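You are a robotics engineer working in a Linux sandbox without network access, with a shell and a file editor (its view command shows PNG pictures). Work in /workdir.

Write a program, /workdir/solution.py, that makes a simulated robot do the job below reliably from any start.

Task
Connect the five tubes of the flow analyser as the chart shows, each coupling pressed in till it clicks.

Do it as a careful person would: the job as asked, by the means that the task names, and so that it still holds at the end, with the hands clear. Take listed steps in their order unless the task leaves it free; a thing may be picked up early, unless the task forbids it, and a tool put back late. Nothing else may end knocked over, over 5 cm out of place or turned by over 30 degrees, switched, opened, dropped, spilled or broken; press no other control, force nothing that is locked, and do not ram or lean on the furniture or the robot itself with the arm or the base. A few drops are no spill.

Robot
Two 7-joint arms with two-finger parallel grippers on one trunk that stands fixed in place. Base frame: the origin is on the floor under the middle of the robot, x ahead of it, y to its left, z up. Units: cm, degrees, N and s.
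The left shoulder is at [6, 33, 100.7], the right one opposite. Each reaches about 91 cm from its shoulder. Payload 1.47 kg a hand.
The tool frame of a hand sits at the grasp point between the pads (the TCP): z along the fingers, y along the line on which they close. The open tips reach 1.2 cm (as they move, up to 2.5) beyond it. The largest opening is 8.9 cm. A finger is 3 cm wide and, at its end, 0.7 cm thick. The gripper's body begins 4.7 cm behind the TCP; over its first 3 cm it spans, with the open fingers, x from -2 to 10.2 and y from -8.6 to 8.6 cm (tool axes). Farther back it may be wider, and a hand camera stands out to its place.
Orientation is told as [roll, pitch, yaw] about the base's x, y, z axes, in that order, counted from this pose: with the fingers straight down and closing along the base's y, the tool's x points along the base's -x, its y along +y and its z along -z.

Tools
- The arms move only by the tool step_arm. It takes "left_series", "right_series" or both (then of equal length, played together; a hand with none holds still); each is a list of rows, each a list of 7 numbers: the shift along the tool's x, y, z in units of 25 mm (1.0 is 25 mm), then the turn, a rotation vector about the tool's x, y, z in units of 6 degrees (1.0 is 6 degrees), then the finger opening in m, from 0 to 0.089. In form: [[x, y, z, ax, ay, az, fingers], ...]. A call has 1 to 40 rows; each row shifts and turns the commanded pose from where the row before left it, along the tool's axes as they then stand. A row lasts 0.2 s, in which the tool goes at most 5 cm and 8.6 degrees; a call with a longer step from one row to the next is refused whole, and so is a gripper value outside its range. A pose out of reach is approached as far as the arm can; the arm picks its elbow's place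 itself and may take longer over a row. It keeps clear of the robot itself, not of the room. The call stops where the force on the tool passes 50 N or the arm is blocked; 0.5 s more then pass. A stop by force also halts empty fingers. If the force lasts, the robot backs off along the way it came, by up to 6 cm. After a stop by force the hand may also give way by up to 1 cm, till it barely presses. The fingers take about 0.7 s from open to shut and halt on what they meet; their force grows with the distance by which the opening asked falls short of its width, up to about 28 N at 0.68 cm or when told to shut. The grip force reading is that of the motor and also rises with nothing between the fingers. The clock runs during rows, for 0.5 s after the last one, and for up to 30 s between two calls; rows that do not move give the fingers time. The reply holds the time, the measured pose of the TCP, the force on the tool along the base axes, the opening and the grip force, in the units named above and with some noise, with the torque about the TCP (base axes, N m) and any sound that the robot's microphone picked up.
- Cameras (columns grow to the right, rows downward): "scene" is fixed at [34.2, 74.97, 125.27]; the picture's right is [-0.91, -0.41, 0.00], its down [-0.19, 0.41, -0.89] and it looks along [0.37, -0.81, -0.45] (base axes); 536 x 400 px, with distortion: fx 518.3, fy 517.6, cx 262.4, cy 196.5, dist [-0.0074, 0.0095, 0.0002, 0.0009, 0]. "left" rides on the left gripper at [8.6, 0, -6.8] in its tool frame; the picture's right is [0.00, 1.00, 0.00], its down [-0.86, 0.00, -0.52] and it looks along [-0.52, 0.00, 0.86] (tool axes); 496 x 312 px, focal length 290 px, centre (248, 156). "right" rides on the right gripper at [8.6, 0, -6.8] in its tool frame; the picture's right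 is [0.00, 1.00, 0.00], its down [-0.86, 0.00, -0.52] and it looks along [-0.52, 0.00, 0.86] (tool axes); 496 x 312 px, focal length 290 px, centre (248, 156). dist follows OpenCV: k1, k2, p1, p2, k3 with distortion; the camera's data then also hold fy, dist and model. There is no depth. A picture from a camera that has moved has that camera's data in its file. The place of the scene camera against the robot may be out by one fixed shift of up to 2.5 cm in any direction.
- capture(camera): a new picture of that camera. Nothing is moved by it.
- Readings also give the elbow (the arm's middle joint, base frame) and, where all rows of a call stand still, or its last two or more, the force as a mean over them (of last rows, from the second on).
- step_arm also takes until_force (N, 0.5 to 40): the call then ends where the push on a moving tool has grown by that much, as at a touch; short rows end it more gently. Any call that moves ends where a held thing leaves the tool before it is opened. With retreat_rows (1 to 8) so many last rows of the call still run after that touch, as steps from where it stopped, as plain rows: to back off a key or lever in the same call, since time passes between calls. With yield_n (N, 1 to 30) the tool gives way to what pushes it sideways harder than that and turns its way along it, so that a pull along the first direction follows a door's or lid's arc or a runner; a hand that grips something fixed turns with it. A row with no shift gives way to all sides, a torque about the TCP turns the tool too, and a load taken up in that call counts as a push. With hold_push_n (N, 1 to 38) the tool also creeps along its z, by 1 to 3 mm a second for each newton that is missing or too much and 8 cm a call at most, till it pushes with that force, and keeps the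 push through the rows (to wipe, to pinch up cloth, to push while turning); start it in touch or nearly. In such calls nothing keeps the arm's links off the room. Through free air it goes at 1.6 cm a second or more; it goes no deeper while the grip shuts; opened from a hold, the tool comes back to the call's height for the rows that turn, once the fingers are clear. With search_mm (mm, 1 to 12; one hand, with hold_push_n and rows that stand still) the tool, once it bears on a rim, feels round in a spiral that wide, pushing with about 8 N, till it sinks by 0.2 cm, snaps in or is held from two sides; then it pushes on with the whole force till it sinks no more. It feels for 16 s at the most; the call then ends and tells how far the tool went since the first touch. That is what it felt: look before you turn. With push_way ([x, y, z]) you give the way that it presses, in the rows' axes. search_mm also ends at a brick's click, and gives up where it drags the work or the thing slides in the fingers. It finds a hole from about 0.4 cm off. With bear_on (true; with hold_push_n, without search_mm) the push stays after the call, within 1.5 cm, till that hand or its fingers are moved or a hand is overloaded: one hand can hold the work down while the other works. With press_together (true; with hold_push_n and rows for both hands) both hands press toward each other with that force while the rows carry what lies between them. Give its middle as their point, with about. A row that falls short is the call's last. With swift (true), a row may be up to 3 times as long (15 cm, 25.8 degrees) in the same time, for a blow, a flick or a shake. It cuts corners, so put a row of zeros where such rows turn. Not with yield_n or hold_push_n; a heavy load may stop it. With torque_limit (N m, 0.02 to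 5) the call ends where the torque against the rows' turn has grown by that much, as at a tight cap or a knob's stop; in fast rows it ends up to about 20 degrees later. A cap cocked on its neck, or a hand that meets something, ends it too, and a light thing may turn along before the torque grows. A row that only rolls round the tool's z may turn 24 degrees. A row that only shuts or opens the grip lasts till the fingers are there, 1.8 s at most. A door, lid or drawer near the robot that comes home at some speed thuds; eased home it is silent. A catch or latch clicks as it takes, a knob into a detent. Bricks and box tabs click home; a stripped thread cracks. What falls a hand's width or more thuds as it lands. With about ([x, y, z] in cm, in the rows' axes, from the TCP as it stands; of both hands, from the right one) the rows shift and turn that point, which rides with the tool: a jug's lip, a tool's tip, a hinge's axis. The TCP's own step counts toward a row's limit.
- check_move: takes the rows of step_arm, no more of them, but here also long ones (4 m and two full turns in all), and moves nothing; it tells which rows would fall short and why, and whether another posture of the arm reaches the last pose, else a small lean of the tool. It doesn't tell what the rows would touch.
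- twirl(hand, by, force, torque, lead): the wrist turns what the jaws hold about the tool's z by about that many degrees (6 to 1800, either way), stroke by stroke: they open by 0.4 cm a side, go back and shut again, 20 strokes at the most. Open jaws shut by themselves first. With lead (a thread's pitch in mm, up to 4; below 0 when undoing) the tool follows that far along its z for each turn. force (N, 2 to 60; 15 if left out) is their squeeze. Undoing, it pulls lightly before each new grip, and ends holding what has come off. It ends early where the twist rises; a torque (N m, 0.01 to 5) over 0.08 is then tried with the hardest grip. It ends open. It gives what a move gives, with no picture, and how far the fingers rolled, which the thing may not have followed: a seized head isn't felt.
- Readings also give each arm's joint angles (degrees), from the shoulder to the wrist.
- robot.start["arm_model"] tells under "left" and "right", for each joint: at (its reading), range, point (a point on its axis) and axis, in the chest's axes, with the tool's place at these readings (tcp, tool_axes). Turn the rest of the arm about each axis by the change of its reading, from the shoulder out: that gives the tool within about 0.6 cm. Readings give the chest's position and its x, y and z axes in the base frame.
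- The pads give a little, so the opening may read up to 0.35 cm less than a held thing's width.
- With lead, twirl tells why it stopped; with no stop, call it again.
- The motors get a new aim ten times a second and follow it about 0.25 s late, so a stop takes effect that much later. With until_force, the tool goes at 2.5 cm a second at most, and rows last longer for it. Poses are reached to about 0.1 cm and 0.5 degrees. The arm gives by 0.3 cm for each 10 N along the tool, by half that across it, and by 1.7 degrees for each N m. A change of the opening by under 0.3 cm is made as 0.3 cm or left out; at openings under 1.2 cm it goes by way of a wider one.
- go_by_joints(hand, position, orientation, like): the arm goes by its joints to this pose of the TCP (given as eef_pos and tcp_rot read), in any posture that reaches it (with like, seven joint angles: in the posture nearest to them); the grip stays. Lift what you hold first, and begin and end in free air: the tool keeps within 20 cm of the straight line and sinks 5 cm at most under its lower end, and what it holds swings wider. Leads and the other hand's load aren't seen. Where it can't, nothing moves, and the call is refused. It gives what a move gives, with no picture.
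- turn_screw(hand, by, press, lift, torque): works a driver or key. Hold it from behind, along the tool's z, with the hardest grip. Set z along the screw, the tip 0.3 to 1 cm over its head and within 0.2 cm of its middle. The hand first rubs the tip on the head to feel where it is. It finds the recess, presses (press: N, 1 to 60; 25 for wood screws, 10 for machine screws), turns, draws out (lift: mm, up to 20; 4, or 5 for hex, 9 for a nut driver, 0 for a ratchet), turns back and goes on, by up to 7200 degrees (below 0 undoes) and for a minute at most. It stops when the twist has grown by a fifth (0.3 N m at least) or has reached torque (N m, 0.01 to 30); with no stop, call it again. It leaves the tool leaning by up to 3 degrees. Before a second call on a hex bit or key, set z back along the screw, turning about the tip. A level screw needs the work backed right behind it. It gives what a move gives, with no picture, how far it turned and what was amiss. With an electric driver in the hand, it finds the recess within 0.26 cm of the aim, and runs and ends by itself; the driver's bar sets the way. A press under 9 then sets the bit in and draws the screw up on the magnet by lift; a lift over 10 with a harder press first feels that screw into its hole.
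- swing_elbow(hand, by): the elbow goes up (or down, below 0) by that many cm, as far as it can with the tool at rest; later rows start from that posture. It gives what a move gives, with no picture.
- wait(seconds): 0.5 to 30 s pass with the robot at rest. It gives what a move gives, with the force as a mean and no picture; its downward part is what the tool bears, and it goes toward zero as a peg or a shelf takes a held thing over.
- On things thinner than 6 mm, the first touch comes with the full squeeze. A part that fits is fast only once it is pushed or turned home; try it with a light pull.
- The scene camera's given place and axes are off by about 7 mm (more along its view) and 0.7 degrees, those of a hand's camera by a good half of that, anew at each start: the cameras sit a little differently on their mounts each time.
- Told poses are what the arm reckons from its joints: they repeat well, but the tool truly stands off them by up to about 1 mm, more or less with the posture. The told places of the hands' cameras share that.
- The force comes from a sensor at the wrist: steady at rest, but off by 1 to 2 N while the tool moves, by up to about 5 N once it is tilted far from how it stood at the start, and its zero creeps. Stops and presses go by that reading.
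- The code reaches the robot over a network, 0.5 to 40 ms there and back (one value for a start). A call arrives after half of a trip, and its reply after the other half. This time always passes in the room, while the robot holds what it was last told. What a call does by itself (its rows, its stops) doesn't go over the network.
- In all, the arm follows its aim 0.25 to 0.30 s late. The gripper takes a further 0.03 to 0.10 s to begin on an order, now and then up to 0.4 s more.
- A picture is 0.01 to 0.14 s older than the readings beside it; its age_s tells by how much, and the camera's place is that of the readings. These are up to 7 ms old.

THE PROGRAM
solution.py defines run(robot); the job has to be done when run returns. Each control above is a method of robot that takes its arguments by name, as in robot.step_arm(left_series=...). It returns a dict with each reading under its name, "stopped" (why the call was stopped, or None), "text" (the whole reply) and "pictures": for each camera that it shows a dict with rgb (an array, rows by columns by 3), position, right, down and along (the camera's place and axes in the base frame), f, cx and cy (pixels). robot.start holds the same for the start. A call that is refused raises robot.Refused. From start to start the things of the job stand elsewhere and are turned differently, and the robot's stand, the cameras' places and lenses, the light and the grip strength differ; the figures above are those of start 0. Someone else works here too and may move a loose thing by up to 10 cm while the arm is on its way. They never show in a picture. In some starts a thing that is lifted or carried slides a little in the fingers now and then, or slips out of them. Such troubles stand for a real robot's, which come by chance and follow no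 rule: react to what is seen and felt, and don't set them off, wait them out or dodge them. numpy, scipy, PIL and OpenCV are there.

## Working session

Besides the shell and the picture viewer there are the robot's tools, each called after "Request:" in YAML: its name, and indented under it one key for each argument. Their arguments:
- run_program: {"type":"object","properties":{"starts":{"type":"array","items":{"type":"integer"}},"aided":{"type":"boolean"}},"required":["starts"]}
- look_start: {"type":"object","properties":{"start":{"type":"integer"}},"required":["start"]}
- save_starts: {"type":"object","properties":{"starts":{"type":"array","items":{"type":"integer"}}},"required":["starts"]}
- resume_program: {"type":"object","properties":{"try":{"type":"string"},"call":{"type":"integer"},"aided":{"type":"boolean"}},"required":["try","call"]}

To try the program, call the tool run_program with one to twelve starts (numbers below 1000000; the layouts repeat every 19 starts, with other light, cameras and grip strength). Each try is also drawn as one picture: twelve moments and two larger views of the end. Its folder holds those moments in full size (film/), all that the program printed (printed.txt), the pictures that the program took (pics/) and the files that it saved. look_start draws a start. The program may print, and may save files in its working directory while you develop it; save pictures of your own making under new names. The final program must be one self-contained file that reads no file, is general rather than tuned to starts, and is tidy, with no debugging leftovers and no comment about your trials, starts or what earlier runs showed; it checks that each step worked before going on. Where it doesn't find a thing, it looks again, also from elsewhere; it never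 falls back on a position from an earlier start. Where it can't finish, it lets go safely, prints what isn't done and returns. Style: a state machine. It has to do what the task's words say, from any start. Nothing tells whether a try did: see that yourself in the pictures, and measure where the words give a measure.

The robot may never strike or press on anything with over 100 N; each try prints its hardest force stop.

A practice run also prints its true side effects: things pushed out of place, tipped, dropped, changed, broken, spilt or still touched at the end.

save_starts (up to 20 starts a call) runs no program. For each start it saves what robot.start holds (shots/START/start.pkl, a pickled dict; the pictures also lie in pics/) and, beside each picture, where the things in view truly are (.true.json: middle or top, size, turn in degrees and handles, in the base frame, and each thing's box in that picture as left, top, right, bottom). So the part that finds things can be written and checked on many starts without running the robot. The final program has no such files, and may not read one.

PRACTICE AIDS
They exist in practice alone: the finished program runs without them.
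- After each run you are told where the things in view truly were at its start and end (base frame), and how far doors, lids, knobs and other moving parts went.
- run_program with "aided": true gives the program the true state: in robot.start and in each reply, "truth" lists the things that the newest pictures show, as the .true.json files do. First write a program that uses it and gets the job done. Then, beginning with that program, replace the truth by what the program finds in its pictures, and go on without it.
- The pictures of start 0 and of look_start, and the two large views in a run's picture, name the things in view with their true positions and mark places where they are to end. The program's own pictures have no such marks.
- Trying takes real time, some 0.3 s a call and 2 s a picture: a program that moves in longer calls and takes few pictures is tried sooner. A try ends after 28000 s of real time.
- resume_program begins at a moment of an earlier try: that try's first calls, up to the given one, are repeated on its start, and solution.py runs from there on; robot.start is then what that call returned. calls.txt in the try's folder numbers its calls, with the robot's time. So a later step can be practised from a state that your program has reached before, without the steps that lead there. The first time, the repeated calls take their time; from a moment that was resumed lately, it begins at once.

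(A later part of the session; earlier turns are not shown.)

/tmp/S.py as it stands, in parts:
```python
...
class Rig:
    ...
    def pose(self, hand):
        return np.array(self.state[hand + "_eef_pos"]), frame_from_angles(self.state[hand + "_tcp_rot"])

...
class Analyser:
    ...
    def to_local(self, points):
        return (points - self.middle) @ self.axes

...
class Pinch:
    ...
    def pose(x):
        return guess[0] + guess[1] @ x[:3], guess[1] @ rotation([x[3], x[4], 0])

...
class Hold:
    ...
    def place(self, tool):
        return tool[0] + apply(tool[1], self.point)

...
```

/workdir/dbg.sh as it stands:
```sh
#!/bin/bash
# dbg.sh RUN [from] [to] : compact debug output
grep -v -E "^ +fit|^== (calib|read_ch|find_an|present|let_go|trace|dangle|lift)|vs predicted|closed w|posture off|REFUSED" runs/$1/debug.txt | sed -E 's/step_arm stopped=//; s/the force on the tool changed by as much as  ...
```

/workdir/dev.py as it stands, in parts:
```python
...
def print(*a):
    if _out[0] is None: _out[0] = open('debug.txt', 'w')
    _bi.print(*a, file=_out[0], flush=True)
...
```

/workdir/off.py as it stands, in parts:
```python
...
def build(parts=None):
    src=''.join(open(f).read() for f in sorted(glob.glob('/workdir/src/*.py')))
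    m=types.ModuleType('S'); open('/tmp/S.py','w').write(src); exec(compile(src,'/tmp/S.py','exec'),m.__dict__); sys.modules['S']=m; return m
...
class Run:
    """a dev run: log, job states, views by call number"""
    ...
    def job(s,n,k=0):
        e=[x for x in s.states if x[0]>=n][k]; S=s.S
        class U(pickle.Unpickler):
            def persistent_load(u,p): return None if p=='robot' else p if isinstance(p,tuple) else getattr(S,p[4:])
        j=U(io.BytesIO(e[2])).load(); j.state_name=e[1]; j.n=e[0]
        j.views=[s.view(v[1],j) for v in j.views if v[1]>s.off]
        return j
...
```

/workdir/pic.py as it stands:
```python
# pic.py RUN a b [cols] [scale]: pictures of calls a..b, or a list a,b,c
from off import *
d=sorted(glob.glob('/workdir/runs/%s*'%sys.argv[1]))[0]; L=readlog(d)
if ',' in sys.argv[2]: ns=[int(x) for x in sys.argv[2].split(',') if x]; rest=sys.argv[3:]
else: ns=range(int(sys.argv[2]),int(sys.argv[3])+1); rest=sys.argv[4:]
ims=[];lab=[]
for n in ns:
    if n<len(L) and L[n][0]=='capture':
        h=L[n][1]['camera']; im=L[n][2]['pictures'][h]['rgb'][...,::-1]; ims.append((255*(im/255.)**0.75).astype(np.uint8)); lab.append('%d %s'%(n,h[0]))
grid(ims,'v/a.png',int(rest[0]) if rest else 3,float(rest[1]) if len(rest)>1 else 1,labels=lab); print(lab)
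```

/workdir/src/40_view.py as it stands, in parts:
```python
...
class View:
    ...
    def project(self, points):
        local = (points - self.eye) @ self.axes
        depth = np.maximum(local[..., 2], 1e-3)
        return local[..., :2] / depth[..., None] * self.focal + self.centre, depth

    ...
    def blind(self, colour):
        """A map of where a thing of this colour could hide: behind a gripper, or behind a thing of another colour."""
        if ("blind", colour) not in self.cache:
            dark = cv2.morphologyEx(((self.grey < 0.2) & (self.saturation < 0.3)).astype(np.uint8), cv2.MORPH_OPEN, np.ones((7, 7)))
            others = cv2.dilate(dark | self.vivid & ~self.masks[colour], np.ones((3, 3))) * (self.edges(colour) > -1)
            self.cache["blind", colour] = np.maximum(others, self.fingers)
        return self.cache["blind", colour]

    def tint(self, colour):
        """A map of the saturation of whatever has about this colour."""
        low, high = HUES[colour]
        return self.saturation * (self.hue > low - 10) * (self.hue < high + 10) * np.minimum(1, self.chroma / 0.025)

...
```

```bash
cd /workdir && python3 pic.py 025_start91 612 660 4 0.9 && cp v/a.png v/a1.png && python3 pic.py 025_start91 660 720 4 0.9 && cp v/a.png v/a2.png
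```

```text
['615 l', '617 l', '619 l', '621 l', '624 r', '626 r', '628 r', '631 r', '636 l', '643 r', '645 r', '647 r', '649 r']
['661 l', '663 l', '666 l', '668 l', '670 l', '672 l', '674 r', '676 r', '678 r', '681 r', '683 r', '685 r', '690 l', '697 r', '699 r', '701 r', '703 r', '715 l', '717 l', '720 l']
```

View /workdir/v/a1.png

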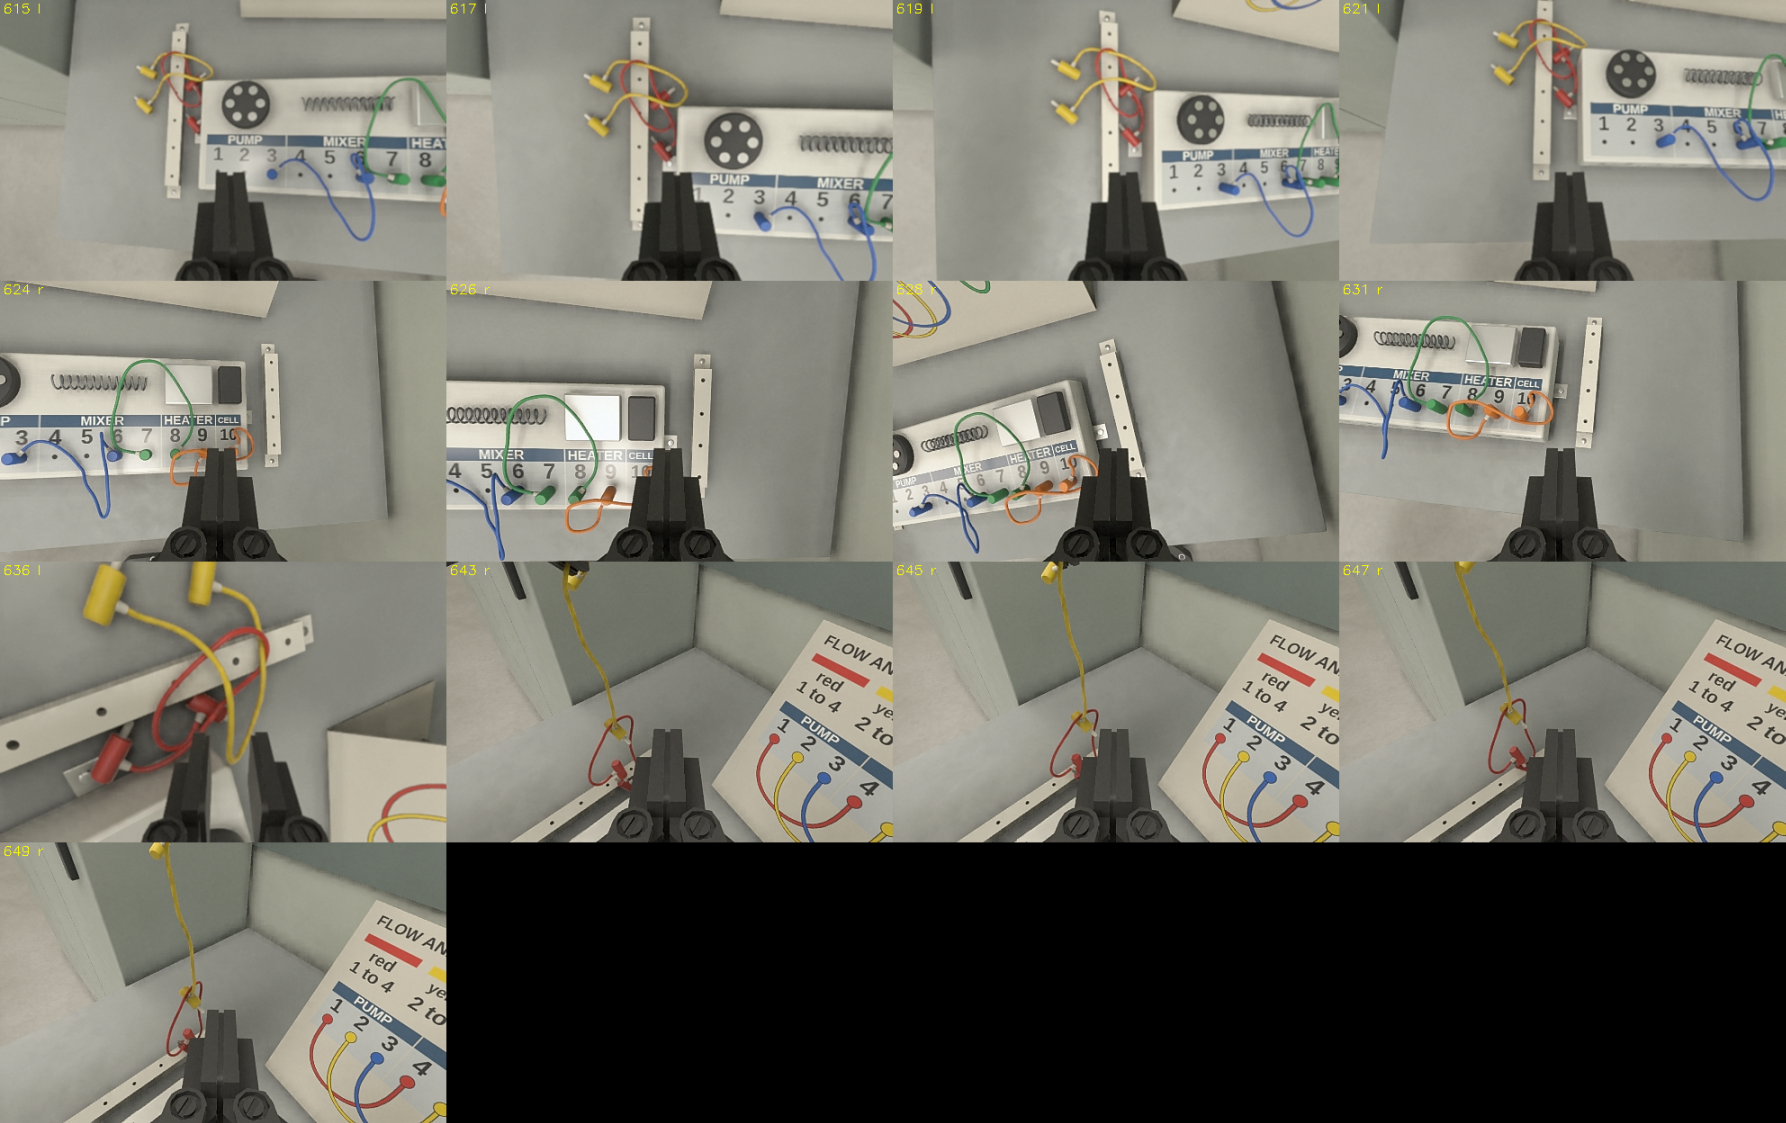

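View /workdir/v/a2.png

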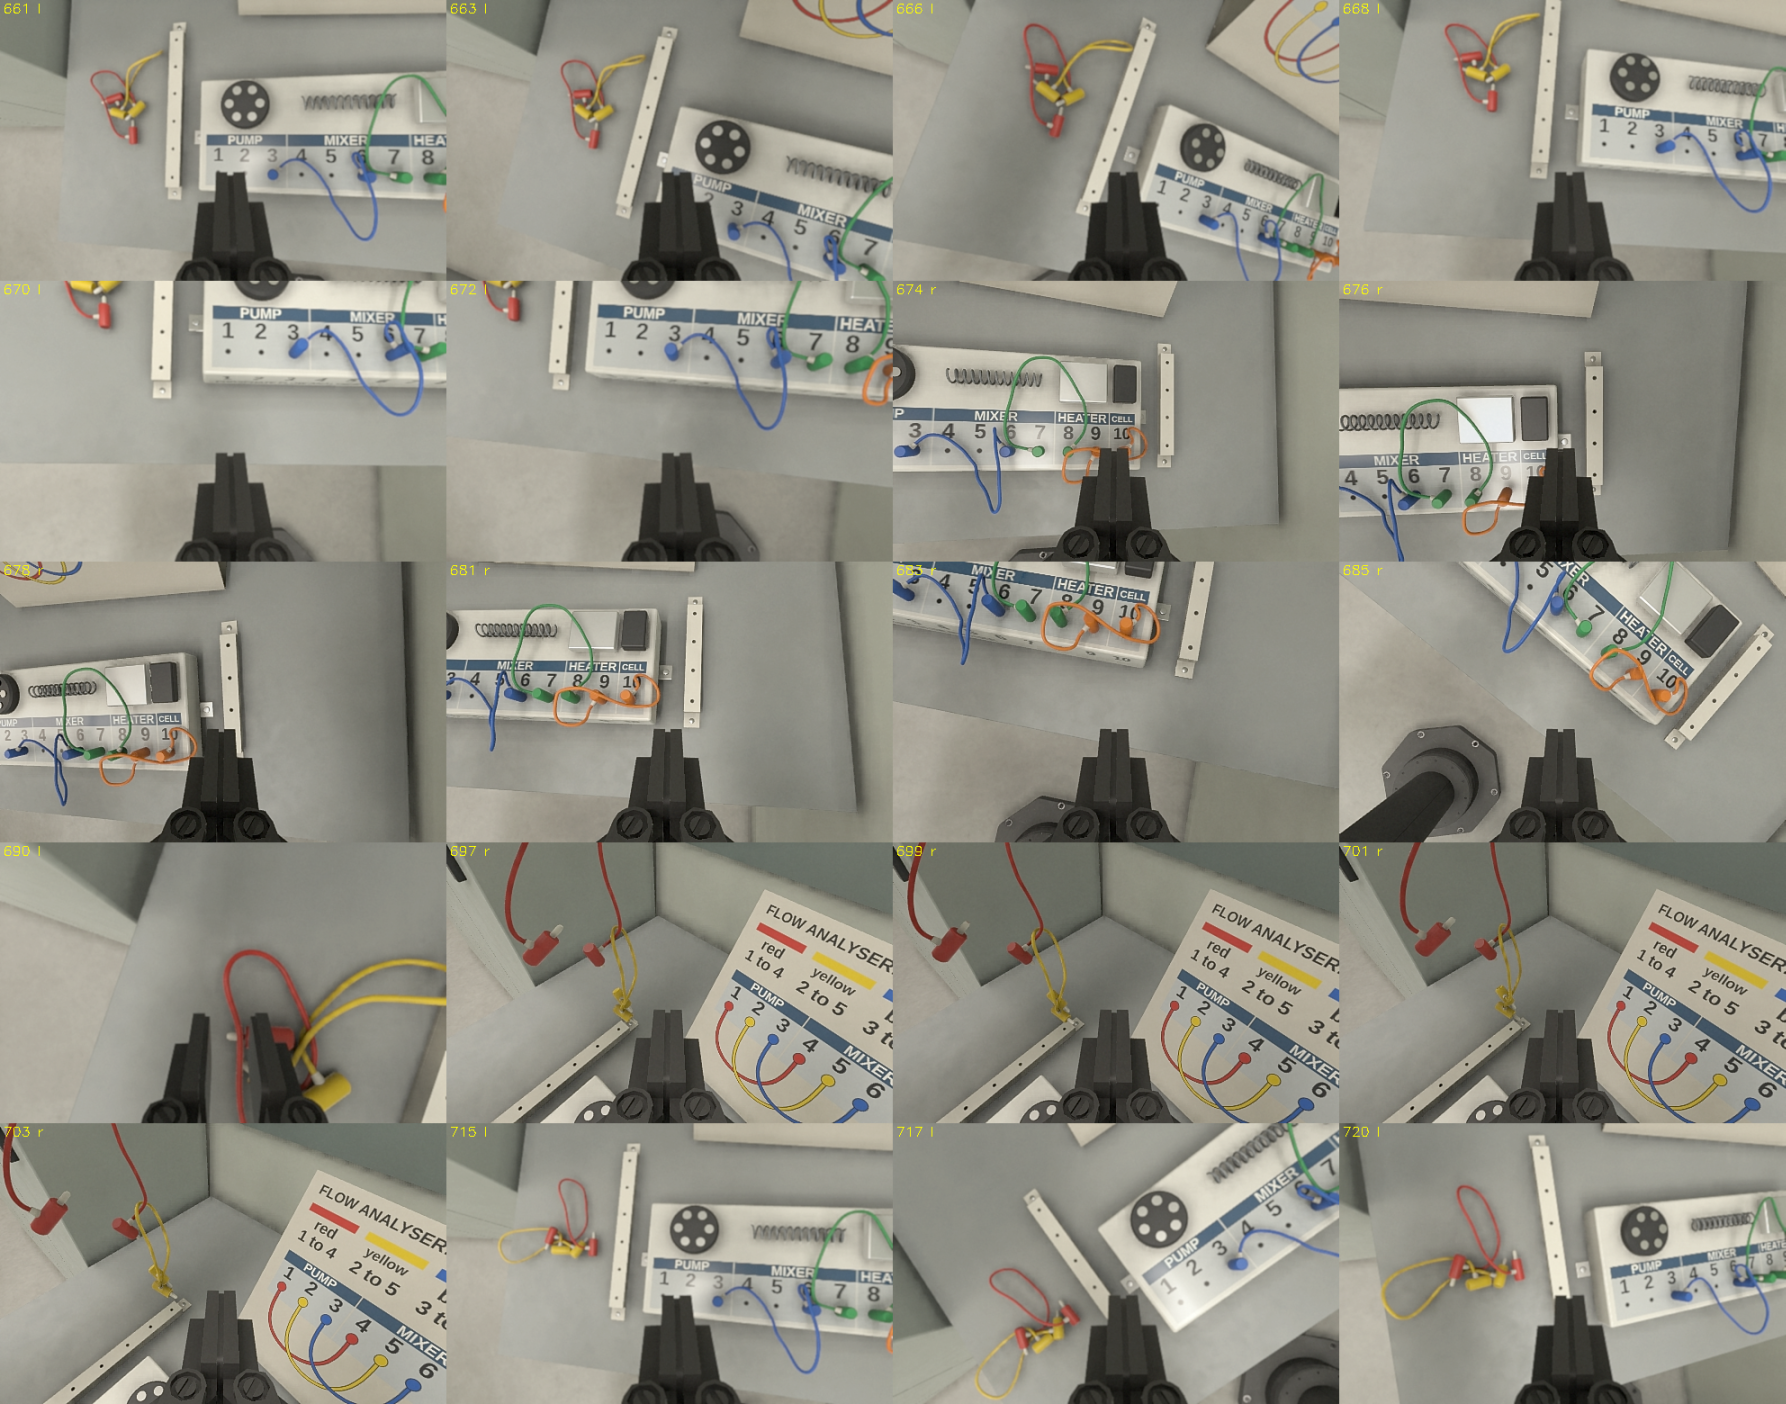

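```bash
cd /workdir && ./dbg.sh 025_start80 | grep -n -i -E "sway|setback|pinch" | head -70; python3 pic.py 025_start80 700 736 4 0.9
```

```text
3:pinch [41] t47 | pinch orange right at [5.4 -34.7 -1.0] cost 0.3 from_end 6.3 tilt 14
4:sway [51] t80
18:pinch [153] t261 | pinch green right at [-9.7 -27.4 -4.7] cost 0.9 from_end 6.5 tilt 0
32:plug [262] t508 | slid 0.6 | [266] t529 OUT OF REACH went: [0.3, -0.6, -0.5] | [267] t530 OUT OF REACH  | slid 0.3 | CLEAR | [270] t534 OUT OF REACH  | [271] t535 OUT OF REACH  | [272] t536 OUT OF REACH  | [273] t538 OUT OF REACH  | slid 0.0 | CLEAR | [277] t542 OUT OF REACH  | [278] t543 OUT OF REACH  | [279] t545 OUT OF REACH  | slid 0.1 | CLEAR | [281] t546 OUT OF REACH  | [282] t547 OUT OF REACH  | [283] t549 OUT OF REACH  | slid 0.1 | CLEAR | [285] t550 OUT OF REACH  | [286] t551 OUT OF REACH  | [287] t553 OUT OF REACH  |SETBACK the green coupling doesn't click into port 7
46:pinch [415] t817 | pinch blue left at [1.9 40. -3.6] cost 1.6 from_end 5.4 tilt 17
60:pinch [507] t1011 | pinch yellow left at [20. 15.2 -1.9] cost 15.0 from_end 2.3 tilt 32 |SETBACK the left hand closed on nothing, or on more than the yellow tube
63:pinch [542] t1059 | pinch yellow left at [2.6 23.8 -1.0] cost 8.5 from_end 2.1 tilt 9
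64:sway [552] t1096 | MOVED red | MOVED red | MOVED red |SETBACK the red tube hangs on the yellow one
67:pinch [595] t1179 | pinch red left at [13.1 40.2 -2.9] cost 3.4 from_end 5.5 tilt 32
68:sway [605] t1217 | MOVED yellow | MOVED yellow | MOVED yellow |SETBACK the yellow tube hangs on the red one
71:pinch [649] t1295 | pinch yellow left at [12.7 34.6 -3.2] cost 3.1 from_end 6.6 tilt 26
72:sway [659] t1331 | MOVED red | MOVED red | MOVED red |SETBACK the red tube hangs on the yellow one
75:pinch [703] t1411 | pinch red left at [9.3 45.7 -3.6] cost 4.3 from_end 7.5 tilt 29
76:sway [714] t1449
87:plug [782] t1602 | slid 1.4 | CLEAR | [789] the held thing left the tool; the commanded pose is now the went: [-0.2, 0.0, -1.0] |SETBACK the red coupling slipped out of the right hand
['701 r', '703 r', '708 l', '716 r', '718 r', '723 r', '725 r', '726 l', '729 r', '734 r', '736 r']
```

View /workdir/v/a.png

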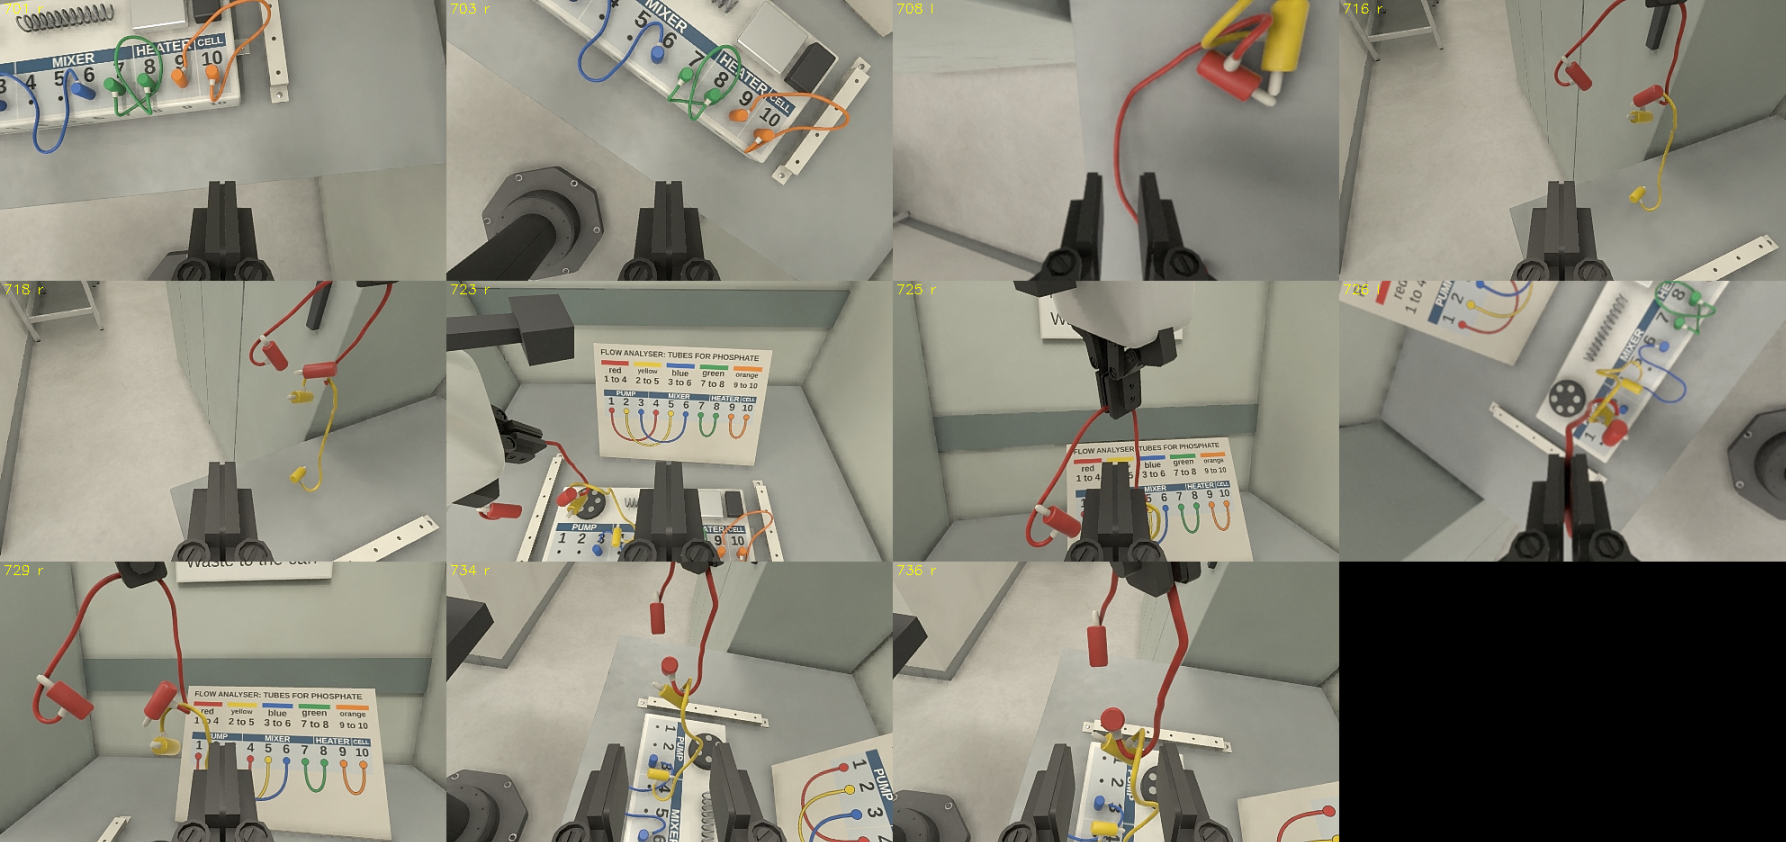

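```bash
cd /workdir && cat off.py | head -120; cat dev.py
```

```text
import pickle,glob,numpy as np,cv2,sys,importlib,types
from tools import grid
def build(parts=None):
    src=''.join(open(f).read() for f in sorted(glob.glob('/workdir/src/*.py')))
    m=types.ModuleType('S'); open('/tmp/S.py','w').write(src); exec(compile(src,'/tmp/S.py','exec'),m.__dict__); sys.modules['S']=m; return m
def readlog(d):
    out=[]
    with open(d+'/log.pkl','rb') as f:
        while True:
            try: out.append(pickle.load(f))
            except Exception: break
    return out
def rundir(s): return sorted(glob.glob('/workdir/runs/*_start%d'%s))[-1]
def shots(d):
    """list of (hand, picture, state, truth)"""
    L=readlog(d); st=L[0][2]; out=[]
    for name,kw,rep in L[1:]:
        if isinstance(rep,str): continue
        if name=='capture': out.append((kw['camera'],rep['pictures'][kw['camera']],st,rep.get('truth')))
        elif 'left_eef_pos' in rep: st=rep
    return L[0][2],out
SURVEY={s-38:sorted(glob.glob('/workdir/runs/01[345]_start%d'%s))[0] for s in range(38,57)}
def views_of(S,d):
    st,sh=shots(d); cams={h:S.Camera(h) for h in S.HANDS}; V=[]
    for h,p,s,t in sh:
        v=S.View(p,cams[h],(np.array(s[h+'_eef_pos']),S.frame_from_angles(s[h+'_tcp_rot'])),s[h+'_gripper_width']); v.truth=t; v.raw=p['rgb']; v.state=s; V.append(v)
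    return st,V
def calibrated(S,k):
    st,V=views_of(S,SURVEY[k]); m,t,mounts=pickle.load(open('/workdir/v/cal.pkl','rb'))[k]
    for v in V: v.camera.mount=mounts[v.camera.hand]; v.settle()
    return st,V,S.Analyser(m,t)
def ortho(v,A,u0,u1,v0,v1,w,ppc,ticks=0):
    U,W=np.meshgrid(np.arange(u1,u0,-1/ppc),np.arange(v1,v0,-1/ppc),indexing='ij')
    px=v.project(A.to_base(np.stack([U,W,np.full_like(U,w)],-1)))[0].astype(np.float32)
    im=cv2.remap((np.clip(v.rgb,0,1)*255).astype(np.uint8)[...,::-1].copy(),px,None,cv2.INTER_CUBIC)
    if ticks:
        for u in np.arange(np.ceil(u0/ticks)*ticks,u1,ticks):
            r=int((u1-u)*ppc); cv2.line(im,(0,r),(8,r),(0,255,255),1); cv2.putText(im,'%g'%u,(9,r+4),0,0.35,(0,255,255),1)
        for u in np.arange(np.ceil(v0/ticks)*ticks,v1,ticks):
            r=int((v1-u)*ppc); cv2.line(im,(r,0),(r,8),(0,255,255),1); cv2.putText(im,'%g'%u,(r-8,19),0,0.35,(0,255,255),1)
    return im
BGR=dict(zip(("red","orange","yellow","green","blue"),[(0,0,255),(0,140,255),(0,230,230),(0,220,0),(255,120,0)]))
def room_of(S,V,A):
    R=S.Room(); A.furnish(R)
    c=S.read_chart(V[3]) or S.read_chart(V[8]) or (None,A.to_base([30,0,7.5]),0)
    S.put_chart(R,c[1],c[2]); return R
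class Plan:
    """top view with a side view below"""
    def __init__(s,A,S,v0=-50,v1=48,ppc=10,u0=-17,u1=30,h=14):
        s.A,s.v1,s.ppc,s.u1,s.u0,s.h=A,v1,ppc,u1,u0,h; s.im=np.full((int((u1-u0+h)*ppc),int((v1-v0)*ppc),3),30,np.uint8)
        for n,(lo,hi) in S.FIXTURES.items():
            cv2.rectangle(s.im,s.top(lo),s.top(hi),(90,90,90),1)
            if n not in('table','wall'): cv2.rectangle(s.im,s.side(lo),s.side(hi),(70,70,70),1)
    def top(s,l): return int((s.v1-l[1])*s.ppc),int((s.u1-l[0])*s.ppc)
    def side(s,l): return int((s.v1-l[1])*s.ppc),int((s.u1-s.u0+s.h-6-l[2])*s.ppc)
    def dots(s,P,col,r=1,th=-1):
        for l in s.A.to_local(np.reshape(P,(-1,3))):
            cv2.circle(s.im,s.top(l),r,col,th); cv2.circle(s.im,s.side(l),r,col,th)
    def line(s,P,col,th=1):
        L=s.A.to_local(np.reshape(P,(-1,3)))
        for f in (s.top,s.side): cv2.polylines(s.im,[np.array([f(l) for l in L],np.int32)],False,col,th)
import io,os
np.set_printoptions(suppress=True,linewidth=200,precision=2)
class Run:
    """a dev run: log, job states, views by call number"""
    def __init__(s,S,name):
        s.S=S; s.d=sorted(glob.glob('/workdir/runs/%s*'%name))[0]; s.L=readlog(s.d); s.states=[]
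        with open(s.d+'/states.pkl','rb') as f:
            while True:
                try: s.states.append(pickle.load(f))
                except Exception: break
        s.off=s.states[0][0]
    def state_at(s,n):
        return next(r for _,_,r in s.L[n-s.off::-1] if not isinstance(r,str) and 'left_eef_pos' in r)
    def view(s,n,job):
        _,kw,rep=s.L[n-s.off]; h=kw['camera']; st=s.state_at(n); S=s.S
        v=S.View(rep['pictures'][h],job.rig.cameras[h],(np.array(st[h+'_eef_pos']),S.frame_from_angles(st[h+'_tcp_rot'])),st[h+'_gripper_width']); v.n=n; v.truth=rep.get('truth'); v.raw=rep['pictures'][h]['rgb']; return v
    def job(s,n,k=0):
        e=[x for x in s.states if x[0]>=n][k]; S=s.S
        class U(pickle.Unpickler):
            def persistent_load(u,p): return None if p=='robot' else p if isinstance(p,tuple) else getattr(S,p[4:])
        j=U(io.BytesIO(e[2])).load(); j.state_name=e[1]; j.n=e[0]
        j.views=[s.view(v[1],j) for v in j.views if v[1]>s.off]
        return j
    def views(s,a,b,job): return [s.view(n,job) for n in range(a,b+1) if n-s.off<len(s.L) and s.L[n-s.off][0]=='capture']
def bgr(v): return (np.clip(v.rgb,0,1)*255).astype(np.uint8)[...,::-1].copy()
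def crop(S,v,colour,at,cs=(),half=45,z=3,mask=True):
    c=v.project(np.array(at,float))[0]; M=np.array([[z,0,z*(half-c[0])],[0,z,z*(half-c[1])]]); size=(2*half*z,)*2
    im=cv2.warpAffine(bgr(v),M,size,flags=cv2.INTER_CUBIC)
    if mask:
        m=cv2.warpAffine(v.edges(colour).astype(np.float32),M,size,borderValue=9)<0
        cv2.drawContours(im,cv2.findContours(m.astype(np.uint8),cv2.RETR_LIST,cv2.CHAIN_APPROX_NONE)[0],-1,(255,0,255),1)
    P=lambda p:tuple(((v.project(p)[0]-c+half)*z).astype(int))
    for m,f in cs:
        for p,w in zip(*S.outline(m,f[:,2],v.eye)):
            if w>.5: cv2.circle(im,P(p),1,(255,255,0),-1)
        cv2.line(im,P(m+1.5*f[:,2]),P(m+2.75*f[:,2]),(0,255,0),1); cv2.line(im,P(m+.75*f[:,0]),P(m+2*f[:,0]),(255,255,255),1)
    return im
def case(S,f):
    c=types.SimpleNamespace(**pickle.load(open(f,'rb'))); c.name=os.path.basename(f)[:-4]; cams={h:S.Camera(h) for h in S.HANDS}
    for h in cams: cams[h].gains,cams[h].mount=c.cams[h]
    c.all=[]
    for n,h,p,st,t in c.raw:
        v=S.View(p,cams[h],(np.array(st[h+'_eef_pos']),S.frame_from_angles(st[h+'_tcp_rot'])),st[h+'_gripper_width']); v.n=n; v.truth=t; c.all.append(v)
    c.views=c.all[:c.count]; c.A=S.Analyser(*c.A); c.room=S.Room(); c.room.boxes=c.boxes
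    T=[t for v in c.views[::-1] for t in (v.truth or []) if t['name']==c.colour+' coupling']; c.true=[]
    for t in T:
        if all(S.norm(np.array(t['centre'])-u['centre'])>1 for u in c.true): c.true.append(t)
    return c
def sheet(ims,cols,out='v/a.png',s=1,labels=None): grid(ims,out,cols,s,labels=labels)
def traces(S,k):
    m,t,boxes,D=pickle.load(open('/workdir/v/traces%d.pkl'%(k%2),'rb'))[k]; A=S.Analyser(m,t); R=S.Room(); R.boxes=boxes; T={}
    for c,d in D.items(): T[c]=S.Tube.__new__(S.Tube); T[c].__dict__=d; T[c].course=T[c].balls()[:,:3]
    return A,R,T


# ======== DEV ========
import pickle as _pk, time as _time, sys as _sys, os as _os, traceback as _tb, builtins as _bi, copy as _copy, io as _io
np.set_printoptions(precision=2, suppress=True, linewidth=200)
_out = [None]
def print(*a):
    if _out[0] is None: _out[0] = open('debug.txt', 'w')
    _bi.print(*a, file=_out[0], flush=True)
class _Log:
    def __init__(self, robot, n=0):
        self.r = robot; self.start = robot.start; self.Refused = robot.Refused; self.n = n; self.t0 = _time.time()
        self.f = open('log.pkl', 'wb'); _pk.dump(('start', {}, robot.start), self.f); self.t = robot.start.get('t', 0); self.truth = None
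    def __getattr__(self, name):
        fn = getattr(self.r, name)
        def call(**kw):
            self.n += 1
            try:
                rep = fn(**kw)
            except self.Refused as e:
                _pk.dump((name, kw, 'REFUSED ' + str(e)), self.f); self.f.flush()
                print('   [%d] %s REFUSED %s' % (self.n, name, str(e)[:100])); raise
            _pk.dump((name, kw, rep), self.f); self.f.flush()
            self.t = rep.get('t', self.t); self.truth = rep.get('truth', self.truth)
            if name == 'go_by_joints':
                d = np.array(rep[kw['hand'] + '_joint angles']) - kw['like']
                if np.abs(d).max() > 12: print('   [%d] posture off' % self.n, d.round())
            if 'leant' in rep.get('text', ''): _bi.print('LEANT', self.n); print('   [%d] LEANT' % self.n)
            if rep.get('stopped') or rep.get('heard') or 'out of reach' in rep.get('text', ''):
                print('   [%d] t%.0f %s stopped=%s heard=%s %s' % (self.n, self.t, name, str(rep.get('stopped'))[11:90], rep.get('heard'), 'OUT OF REACH' if 'out of reach' in rep.get('text', '') else ''), rep.get('right the tool went', ''), *[l for l in rep.get('text', '').split('\n') if 'first touch' in l])
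            return rep
        return call
class _P(_pk.Pickler):
    def persistent_id(self, o):
        if isinstance(o, _Log): return 'robot'
        if isinstance(o, type) and globals().get(o.__name__) is o: return 'cls:' + o.__name__
        if isinstance(o, View): return ('view', o.n)
class _U(_pk.Unpickler):
    def persistent_load(self, p):
        if p == 'robot': return self.robot
        if isinstance(p, tuple): return p
        return globals()[p[4:]]
_look = Rig.look
def _look2(self, hand):
    v = _look(self, hand); v.n = self.robot.n; v.truth = self.robot.truth; return v
Rig.look = _look2
def _true(job, c):
    T = [t for t in (job.rig.robot.truth or []) if t['name'] == job_colour(job) + ' coupling']
    if not T: return ''
    t = min(T, key=lambda t: norm(np.array(t['centre']) - c[0]))
    mid = np.array(t['centre']) - 0.3 * c[1][:, 0] - 0.62 * c[1][:, 2]
    return 'err %s tilt %.0f/%s yaw %.0f/%s' % ((c[0] - mid) @ c[1], np.degrees(np.arccos(-c[1][2, 2])), t.get('tilt'), np.degrees(bearing(c[1][:, 1])) % 180, t.get('yaw'))
def job_colour(job): return (job.load or job.hold).colour
_fit = fit_body
def fit_body(views, colour, guess, spread, slack=1.5):
    c, s = _fit(views, colour, guess, spread, slack)
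    if 0.2 < spread[0] < 1: print('     fit', s, 'moved', (c[0] - guess[0]) @ guess[1], np.degrees(turn_between(guess[1], c[1]) @ guess[1]).round())
    return c, s
_meas = Load.measure
def _meas2(self, view, random, least):
    r = _meas(self, view, random, least); print('     slid %.2f' % r); return r
Load.measure = _meas2
_hm = has_moved
def has_moved(before, after, colour, known, top):
    r = _hm(before, after, colour, known, top)
    if r: print('     MOVED', colour)
    return r
_esc = Job.escort
def _esc2(self, *a):
    r = _esc(self, *a); print('     escort %.1f' % r[0]); return r
Job.escort = _esc2
_close = Job.close_on
def _close2(self, hand, p):
    print('     pinch', p.spot.colour, hand, 'at', self.analyser.to_local(p.spot.point), 'cost %.1f from_end %.1f tilt %.0f' % (p.cost, p.spot.from_end, np.degrees(np.arccos(-p.pose[1][2, 2]))), p.in_tool)
    try: _close(self, hand, p)
    finally: print('     closed w', self.rig.width(hand), 'off', (self.rig.pose(hand)[0] - p.pose[0]) @ p.pose[1])
Job.close_on = _close2
_mb = Job.approaches
def _mb2(self, start, ways):
    r = _mb(self, start, ways)
    if len(ways) == 48: print('     approach %.1f' % r[3].min())
    return r
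Job.approaches = _mb2
_cp = Job.clear_port
def _cp2(self, *a):
    print('     CLEAR'); _cp(self, *a)
Job.clear_port = _cp2
if 'stir' in _FAULTS:
    _dist = Tube.distance
    _plug = Job.plug
    def plug(self):
        port = self.port(self.port_of(self.load.colour, self.load.hand))
        self.clear_port(port, bearing(self.load.coupling(self.rig.pose(self.load.hand))[1][None, :, 0]), [])
        pos, frame = self.rig.pose(self.load.hand); self.rig.glide({self.load.hand: (pos + 2 * UP, frame)})
        return _plug(self)
    Job.plug = plug
if 'half' in _FAULTS:
    _carry = Job.carry
    def carry(self):
        if len(self.seated) == 1 and not getattr(self, 'faulted', 0): self.faulted = 1; raise Setback('FAULT')
        return _carry(self)
    Job.carry = carry
_pres = Job.presentation
def _pres2(self, s):
    r = _pres(self, s)
    print('     presentation', r[0], *(() if r[0] == np.inf else ('roll %.0f' % np.degrees(r[2]), 'fingers', r[1][1][:, 2], 'to', self.analyser.to_local(r[3][0]), 'pin', r[3][1][:, 2])))
    return r
Job.presentation = _pres2
def _run(self, state=None):
    state = state or self.find_analyser; log = self.rig.robot; f = open('states.pkl', 'wb'); t0 = _time.time()
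    while state:
        b = _io.BytesIO(); _P(b).dump(self); _pk.dump((log.n, state.__name__, b.getvalue()), f); f.flush()
        print('== %s [%d] t%.0f real%.0f' % (state.__name__, log.n, log.t, _time.time() - t0))
        name = state.__name__
        if name == _STOP or log.t > _TMAX: break
        try:
            before = self.coupling
            state = state()
            if name == 'inspect' and self.coupling is not None:
                if before is not None: print('     vs predicted', self.coupling[0] - before[0], np.degrees(turn_between(before[1], self.coupling[1])).round(), 'views', len(self.views))
                tool = self.rig.pose(self.hold.hand); c = self.coupling
                print('     at', self.analyser.to_local(c[0]), 'pin', c[1][:, 2], 'spigot', c[1][:, 0], 'vs hang', c[0] - self.hold.hanging(tool, self.hold.ends[0]), 'len %.1f' % self.hold.ends[0][1], _true(self, c), 'views', len(self.views))
            if name in ('take', 'plug') and self.load:
                port = self.port_of(self.load.colour, self.load.hand); cc = self.load.coupling(self.rig.pose(self.load.hand))
                print('     port', port + 1, self.load.hand, 'in hand', self.load.middle, 'slant %.0f%s' % (np.degrees(np.arctan2(-self.load.frame[0, 2], self.load.frame[2, 2])), '+' if self.load.frame[0, 0] > 0 else '-'), 'way %.0f' % np.degrees(bearing(cc[1][:, 0])) if name == 'plug' else '', 'w', self.rig.width(self.load.hand), 'at', self.analyser.to_local(cc[0]) - PORTS[port])
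            if name == 'survey': print('     seated', sorted(k + 1 for k in self.seated), {c: (len(t.points), len(t.bodies)) for c, t in self.tubes.items()})
        except (Setback, log.Refused, ValueError, IndexError) as setback:
            if not isinstance(setback, Setback): print(_tb.format_exc())
            print('SETBACK', setback); _bi.print('t%.0f' % log.t, setback); self.setbacks += 1; state = self.recover
            if self.setbacks > _SETBACKS: break
    _bi.print('seated', len(self.seated), 'setbacks', self.setbacks, 't', round(log.t))
def run(robot):
    try:
        if _RESUME:
            import base64, zlib
            n, name, blob = _pk.loads(zlib.decompress(base64.b64decode(_RESUME))); log = _Log(robot, n)
            u = _U(_io.BytesIO(blob)); u.robot = log; job = u.load(); job.views = []
            if 'left_eef_pos' in robot.start: job.rig.state = robot.start
            _run(job, getattr(job, name))
        else: _run(Job(_Log(robot)))
    except Exception:
        print(_tb.format_exc()); _bi.print(_tb.format_exc()[-600:])
```

```bash
cd /workdir && cat > /tmp/x.py <<'E'
from off import *
S=build(); R=Run(S,'025_start80'); j=R.job(714); print(j.state_name)
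a,b=R.view(716,j),R.view(718,j)
hold=j.hold; place=hold.place(j.rig.pose(hold.hand)); top=place-5*S.UP
print(a.project(top), j.analyser.to_local(place), j.analyser.to_local(a.eye))
for view,other in ((a,b),(b,a)):
    colour='yellow';known='red'
    alike = cv2.dilate(other.chroma * (other.tint(colour) > 0), np.ones((5, 5)))
    e1=cv2.dilate(view.masks[known].astype(np.uint8), np.ones((5, 5))); e2=cv2.dilate(other.blind(colour), np.ones((5, 5)))
    m=view.masks[colour]
    print(m.sum(), (m&(alike<0.4*view.chroma)).sum(), (m&(e1>0)).sum(), (m&(e2>0)).sum(), np.percentile(view.chroma[m],[10,50,90]), np.percentile(alike[m],[10,50,90]))
E
python3 - < /tmp/x.py
```

```text
sway
(array([345.05,  53.15]), np.float64(24.454221856341896)) [ 2.88 42.05 32.51] [-13.27  23.93  39.8 ]
1259 7 13 51 [0.12 0.23 0.33] [0.24 0.29 0.41]
1244 35 16 102 [0.13 0.24 0.34] [0.24 0.27 0.41]
```

```bash
cd /workdir && cat src/20_arm.py | sed -n 1,190p; cat src/10_math.py | grep -A1 "^def " | grep -v "^--"
```

```text
# ---------------------------------------------------------------- the arms and the room

def hand_balls(opening):
    """Balls (x, y, z, radius in the tool frame) that fill a hand with this opening."""
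    pad, knuckle = opening / 2, 3.9 + 0.45 * opening
    balls = [(9.2, 0, -8.3, 1.9), (6.4, 0, -10.3, 1.3), (-4.0, 0, -10.2, 2.4),
             (0, 0, -16, 4.0), (0, 0, -20, 4.0), (0, 0, -25.5, 4.4)]
    for s in (-1, 1):
        balls += [(0, s * 2.8, -7.3, 2.7), (0, s * 1.8, -12, 3.8), (0, s * knuckle, -4.5, 1.4),
                  (0, s * (pad + knuckle + 0.7) / 2, -2.9, 1.4)]
        for x in (-1, 1):
            balls += [(1.2 * x, s * (pad + 0.33), FINGER_TIP - 0.33, 0.33),
                      (0.9 * x, s * (pad + 0.65), 0.7, 0.65), (0.9 * x, s * (pad + 0.7), -0.9, 0.7)]
    return np.array(balls, float)


def finger_gap(points, opening):
    """How far points, given in the tool frame, lie outside the fingers and the space between them."""
    x, y, z = np.moveaxis(points, -1, 0)
    outer = opening / 2 + np.interp(z, [-4.5, -2, 1.3, 1.4], [4.5, 2.4, 1.3, 0.65])
    return np.max([np.abs(x) - np.interp(z, [-4.7, -4], [3.7, 1.5]), np.abs(y) - outer, z - FINGER_TIP], axis=0)


def string_of_balls(a, b, radius):
    return np.insert(np.linspace(a, b, 2 + int(norm(b - a) / 2)), 3, radius, axis=1)


def place_balls(balls, pos, frame):
    return pos[..., None, :] + balls[:, :3] @ np.swapaxes(frame, -1, -2)


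class Arm:
    """Kinematics and bulk of one arm, for many postures at a time."""

    LINK_RADII = np.array([6.0, 5.5, 5.5, 5.2, 5.2, 5.0, 5.0, 5.0, 5.0, 4.5, 4.5, 4.8])

    def __init__(self, model, chest, chest_axes):
        base = np.array(chest_axes, float).T
        self.at = np.radians(model["at"])
        self.low, self.high = np.radians(model["range"]).T
        self.point = np.array(model["point"]) @ base.T + chest
        self.axis = unit(np.array(model["axis"]) @ base.T)
        self.skew = np.array([np.cross(np.eye(3), a) for a in self.axis])
        self.tcp = base @ model["tcp"] + chest
        self.frame = Rotation.from_matrix(base @ np.array(model["tool_axes"]).T).as_matrix()
        self.shoulder = self.point[0]
        self.mirror = np.sign(self.axis[0, 2])
        self.roll_sense = np.sign(self.axis[6] @ self.frame[:, 2])

    def forward(self, q):
        """Tool positions, tool frames, and a point and the direction of each joint's axis."""
        turn, shift = np.eye(3), np.zeros(3)
        points, axes = np.empty((2, *q.shape, 3))
        sin, cos = np.sin(q - self.at)[..., None, None], np.cos(q - self.at)[..., None, None]
        for i, skew in enumerate(self.skew):
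            points[..., i, :], axes[..., i, :] = turn @ self.point[i] + shift, turn @ self.axis[i]
            turn = turn @ (np.eye(3) + sin[..., i, :, :] * skew + (1 - cos[..., i, :, :]) * (skew @ skew))
            shift = points[..., i, :] - turn @ self.point[i]
        return turn @ self.tcp + shift, turn @ self.frame, points, axes

    def inverse(self, pos, frame, q, steps, swivel=None):
        """Postures near q that reach the poses, and which of them do. The third joint is drawn to swivel."""
        for k in range(steps + 1):
            at, turned, points, axes = self.forward(q)
            error = np.hstack([pos - at, 20 * turn_between(turned, frame)])
            size = norm(error)
            if k == steps:
                return q, size < 0.2
            columns = np.concatenate([np.cross(axes, at[:, None] - points), 20 * axes], axis=2)
            jacobian = columns.transpose(0, 2, 1)
            drift = np.zeros_like(q)
            if swivel is not None and k < steps - 5:
                drift[:, 2] = 0.3 * (swivel - q[:, 2])
            wanted = error[..., None] - jacobian @ drift[..., None]
            damped = jacobian @ columns + (0.1 + size)[:, None, None] * np.eye(6)
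            change = drift + (columns @ np.linalg.solve(damped, wanted))[..., 0]
            change *= np.minimum(1, 0.4 / (np.abs(change).max(axis=1, keepdims=True) + 1e-9))
            q = np.clip(q + change, self.low, self.high)

    def postures(self, pos, frame, swivels=(-55, -25, 0, 30)):
        """Elbow-up postures that reach the poses, and for each the index of its pose."""
        index = np.repeat(np.arange(len(pos)), len(swivels))
        swivel = np.tile(np.radians(swivels), len(pos))
        pos, frame = pos[index], frame[index]
        q = np.tile(np.radians([0.0, 20, 0, 100, 0, 60, 0]), (len(pos), 1))
        q[:, 0] = bearing(pos - 25 * frame[:, :, 2] - self.shoulder) * self.mirror - 0.7 * swivel
        q[:, 2] = swivel
        _, turned, _, axes = self.forward(q)
        x = (tipping(frame[:, :, 2], turned[:, :, 2]) @ frame)[:, :, 0]
        q[:, 6] = np.arctan2((np.cross(turned[:, :, 0], x) * axes[:, 6]).sum(1), (turned[:, :, 0] * x).sum(1))
        q, reached = self.inverse(pos, frame, np.clip(q, self.low, self.high), 32, swivel)
        return q[reached], index[reached]

    def follow(self, q, goal, count, roll=0.0):
        """The postures that straight moves from the postures q to the goals pass through, and which moves are made."""
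        start, way, made = self.forward(q)[:2], [], np.ones(len(q), bool)
        for share in np.arange(1, count + 1) / count:
            after, reached = self.inverse(*between(start, goal, share, roll), q, 4)
            made &= reached & (np.abs(after - q).max(axis=1) < 0.8)
            q = after
            way.append(q)
        return np.stack(way, axis=1), made

    def rolls_to(self, q, frames):
        """The rolls about the tool's z that lead from the postures q to these frames within the last joint's range."""
        now = self.forward(q)[1]
        x = (tipping(now[:, :, 2], frames[..., 2]) @ now)[:, :, 0]
        twist = np.arctan2(-(x * frames[..., 1]).sum(-1), (x * frames[..., 0]).sum(-1))
        return self.roll_sense * (wrap(q[:, 6] + self.roll_sense * twist) - q[:, 6])

    @staticmethod
    def plain(q):
        """Whether each posture is one that a move by the joints is sure to end in: no bent-back wrist, no folded elbow."""
        return (q[..., 5] > np.radians(-15)) & (q[..., 3] < np.radians(146))

    def plainer(self, q):
        """For each posture, the first plain one that the arm comes to as it tips its fingers down."""
        way, _ = self.follow(q, tipped_down(self.forward(q)[:2], 0.3), 6)
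        way = np.concatenate([q[:, None], way], axis=1)
        steady = np.cumsum(np.abs(np.diff(way, axis=1, prepend=way[:, :1])).max(axis=2) > 0.8, axis=1) == 0
        return way[np.arange(len(q)), (self.plain(way) & steady).argmax(axis=1)]

    def awkwardness(self, pos, frame):
        """A rough cost for each tool pose, from where it puts the wrist and how it bends it."""
        fingers = frame[:, :, 2]
        wrist = pos - norm(self.tcp - self.point[5]) * fingers - self.shoulder
        outward = (unit(wrist * [1, 1, 0]) * fingers).sum(-1)
        cost = np.interp(norm(wrist), [28, 38, 61, 69, 71.5], [12, 0, 0, 4, 12]) + np.interp(fingers[:, 2], [-0.2, 0.3, 1], [0, 2, 8])
        across = -np.sign(self.shoulder[1]) * bearing(wrist)
        return cost + np.interp(outward - fingers[:, 2], [-0.5, 0.6], [10, 0]) + np.interp(across, [0.6, 1.2], [0, 10])

    def strain(self, q):
        """A cost for postures that are near a joint's limit or nearly stretched."""
        room = np.minimum(q - self.low, self.high - q)
        return (np.maximum(0, 1 - room / np.radians([25, 25, 25, 75, 25, 25, 25])) ** 2).sum(-1)

    def balls(self, q, opening):
        """Centres and radii of balls that fill the arm and its hand."""
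        pos, frame, points, axes = self.forward(q)
        shoulder, elbow, wrist = points[:, 0], points[:, 3], points[:, 4]
        out, upper, hinge, fore, flank = (self.mirror * s * axes[:, i] for i, s in zip(range(1, 6), (-1, 1, -1, 1, -1)))
        crook = wrist - 34.25 * fore
        links = [shoulder + 10 * upper - 8 * out, shoulder + 19 * upper, elbow, elbow + 5 * hinge, elbow + 10 * hinge,
                 (elbow + crook) / 2 + 10 * hinge + 5 * fore, crook + 10 * fore + 8 * hinge, crook + 11 * fore,
                 crook + 19 * fore, wrist - 8 * fore + 5 * flank, wrist + 8 * flank, wrist]
        hand = hand_balls(opening)
        centres = np.concatenate([np.stack(links, axis=1), place_balls(hand, pos, frame)], axis=1)
        return centres, np.concatenate([self.LINK_RADII, hand[:, 3]])


class Room:
    """The things that the arms keep clear of, as named boxes."""

    def __init__(self):
        self.boxes = {}

    def put(self, name, low, high, origin=np.zeros(3), axes=np.eye(3)):
        low, high = np.array(low, float), np.array(high, float)
        self.boxes[name] = (origin + axes @ (low + high) / 2, axes, (high - low) / 2)

    def distances(self, points, names=None):
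        """The signed distance of each point from each box, along a new last axis."""
        out = []
        for name in names or self.boxes:
            centre, axes, half = self.boxes[name]
            beyond = np.abs((points - centre) @ axes) - half
            out.append(norm(np.maximum(beyond, 0)) + np.minimum(beyond.max(axis=-1), 0))
        return np.stack(out, axis=-1)

    def hides(self, name, eye, points):
        """Whether this box stands between the eye and each point."""
        centre, axes, half = self.boxes[name]
        start, way = (eye - centre) @ axes, (points - eye) @ axes + 1e-9
        near, far = (-half - start) / way, (half - start) / way
        enters, leaves = np.minimum(near, far).max(axis=-1), np.maximum(near, far).min(axis=-1)
        return (enters < leaves) & (enters < 1) & (leaves > 0)

    def gaps(self, centres, radii, names=None):
        return (self.distances(centres, names) - radii[:, None]).min(axis=-2)


def gap_between(balls, others):
    (a, ra), (b, rb) = balls, others
    squares = (a * a).sum(-1)[..., None] + (b * b).sum(-1)[..., None, :] - 2 * a @ np.swapaxes(b, -1, -2)
    return (np.sqrt(np.maximum(squares, 0)) - ra[:, None] - rb).min(axis=(-1, -2), initial=99)

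def norm(v):
    return np.linalg.norm(v, axis=-1)
def unit(v):
    v = np.asarray(v, float)
def rotation(vector):
    return Rotation.from_rotvec(np.array(vector, float)).as_matrix()
def about(axis, angle):
    return rotation(np.multiply.outer(angle, axis))
def tipping(a, b):
    """The least rotation that takes the direction a to the direction b."""
def apply(frame, v):
    return np.einsum("...ij,...j->...i", frame, v)
def turn_between(a, b):
    """The rotation vector, in base axes, that takes the frame a to the frame b."""
def heading(angle):
    return np.stack([np.cos(angle), np.sin(angle), np.zeros_like(angle)], axis=-1)
def bearing(v):
    return np.arctan2(v[..., 1], v[..., 0])
def wrap(angle):
    return (angle + np.pi) % (2 * np.pi) - np.pi
def frame_from(z, x):
    """The frame with this z axis whose x axis is as near to x as can be."""
def frame_from_angles(degrees):
    return Rotation.from_euler("xyz", degrees, degrees=True).as_matrix() @ FINGERS_DOWN
def angles_from_frame(frame):
    m = frame @ FINGERS_DOWN
def camera_pose(eye, target, top):
    """The tool pose whose camera looks from eye at target, with top upward in the picture."""
def pick(poses, index):
    return poses[0][index], poses[1][index]
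def backed(pose, distance):
    """The pose this far back along its z."""
def tipped_down(pose, most):
    """The pose, turned about its origin till its z is at most this far from straight down."""
def between(start, goal, share, roll=0.0):
    """The pose at this share of the straight way from start to goal, with this roll about its z on the way."""
def segment_distance(points, a, b):
    share = np.clip((points - a) @ (b - a) / ((b - a) @ (b - a) + 1e-9), 0, 1)
```

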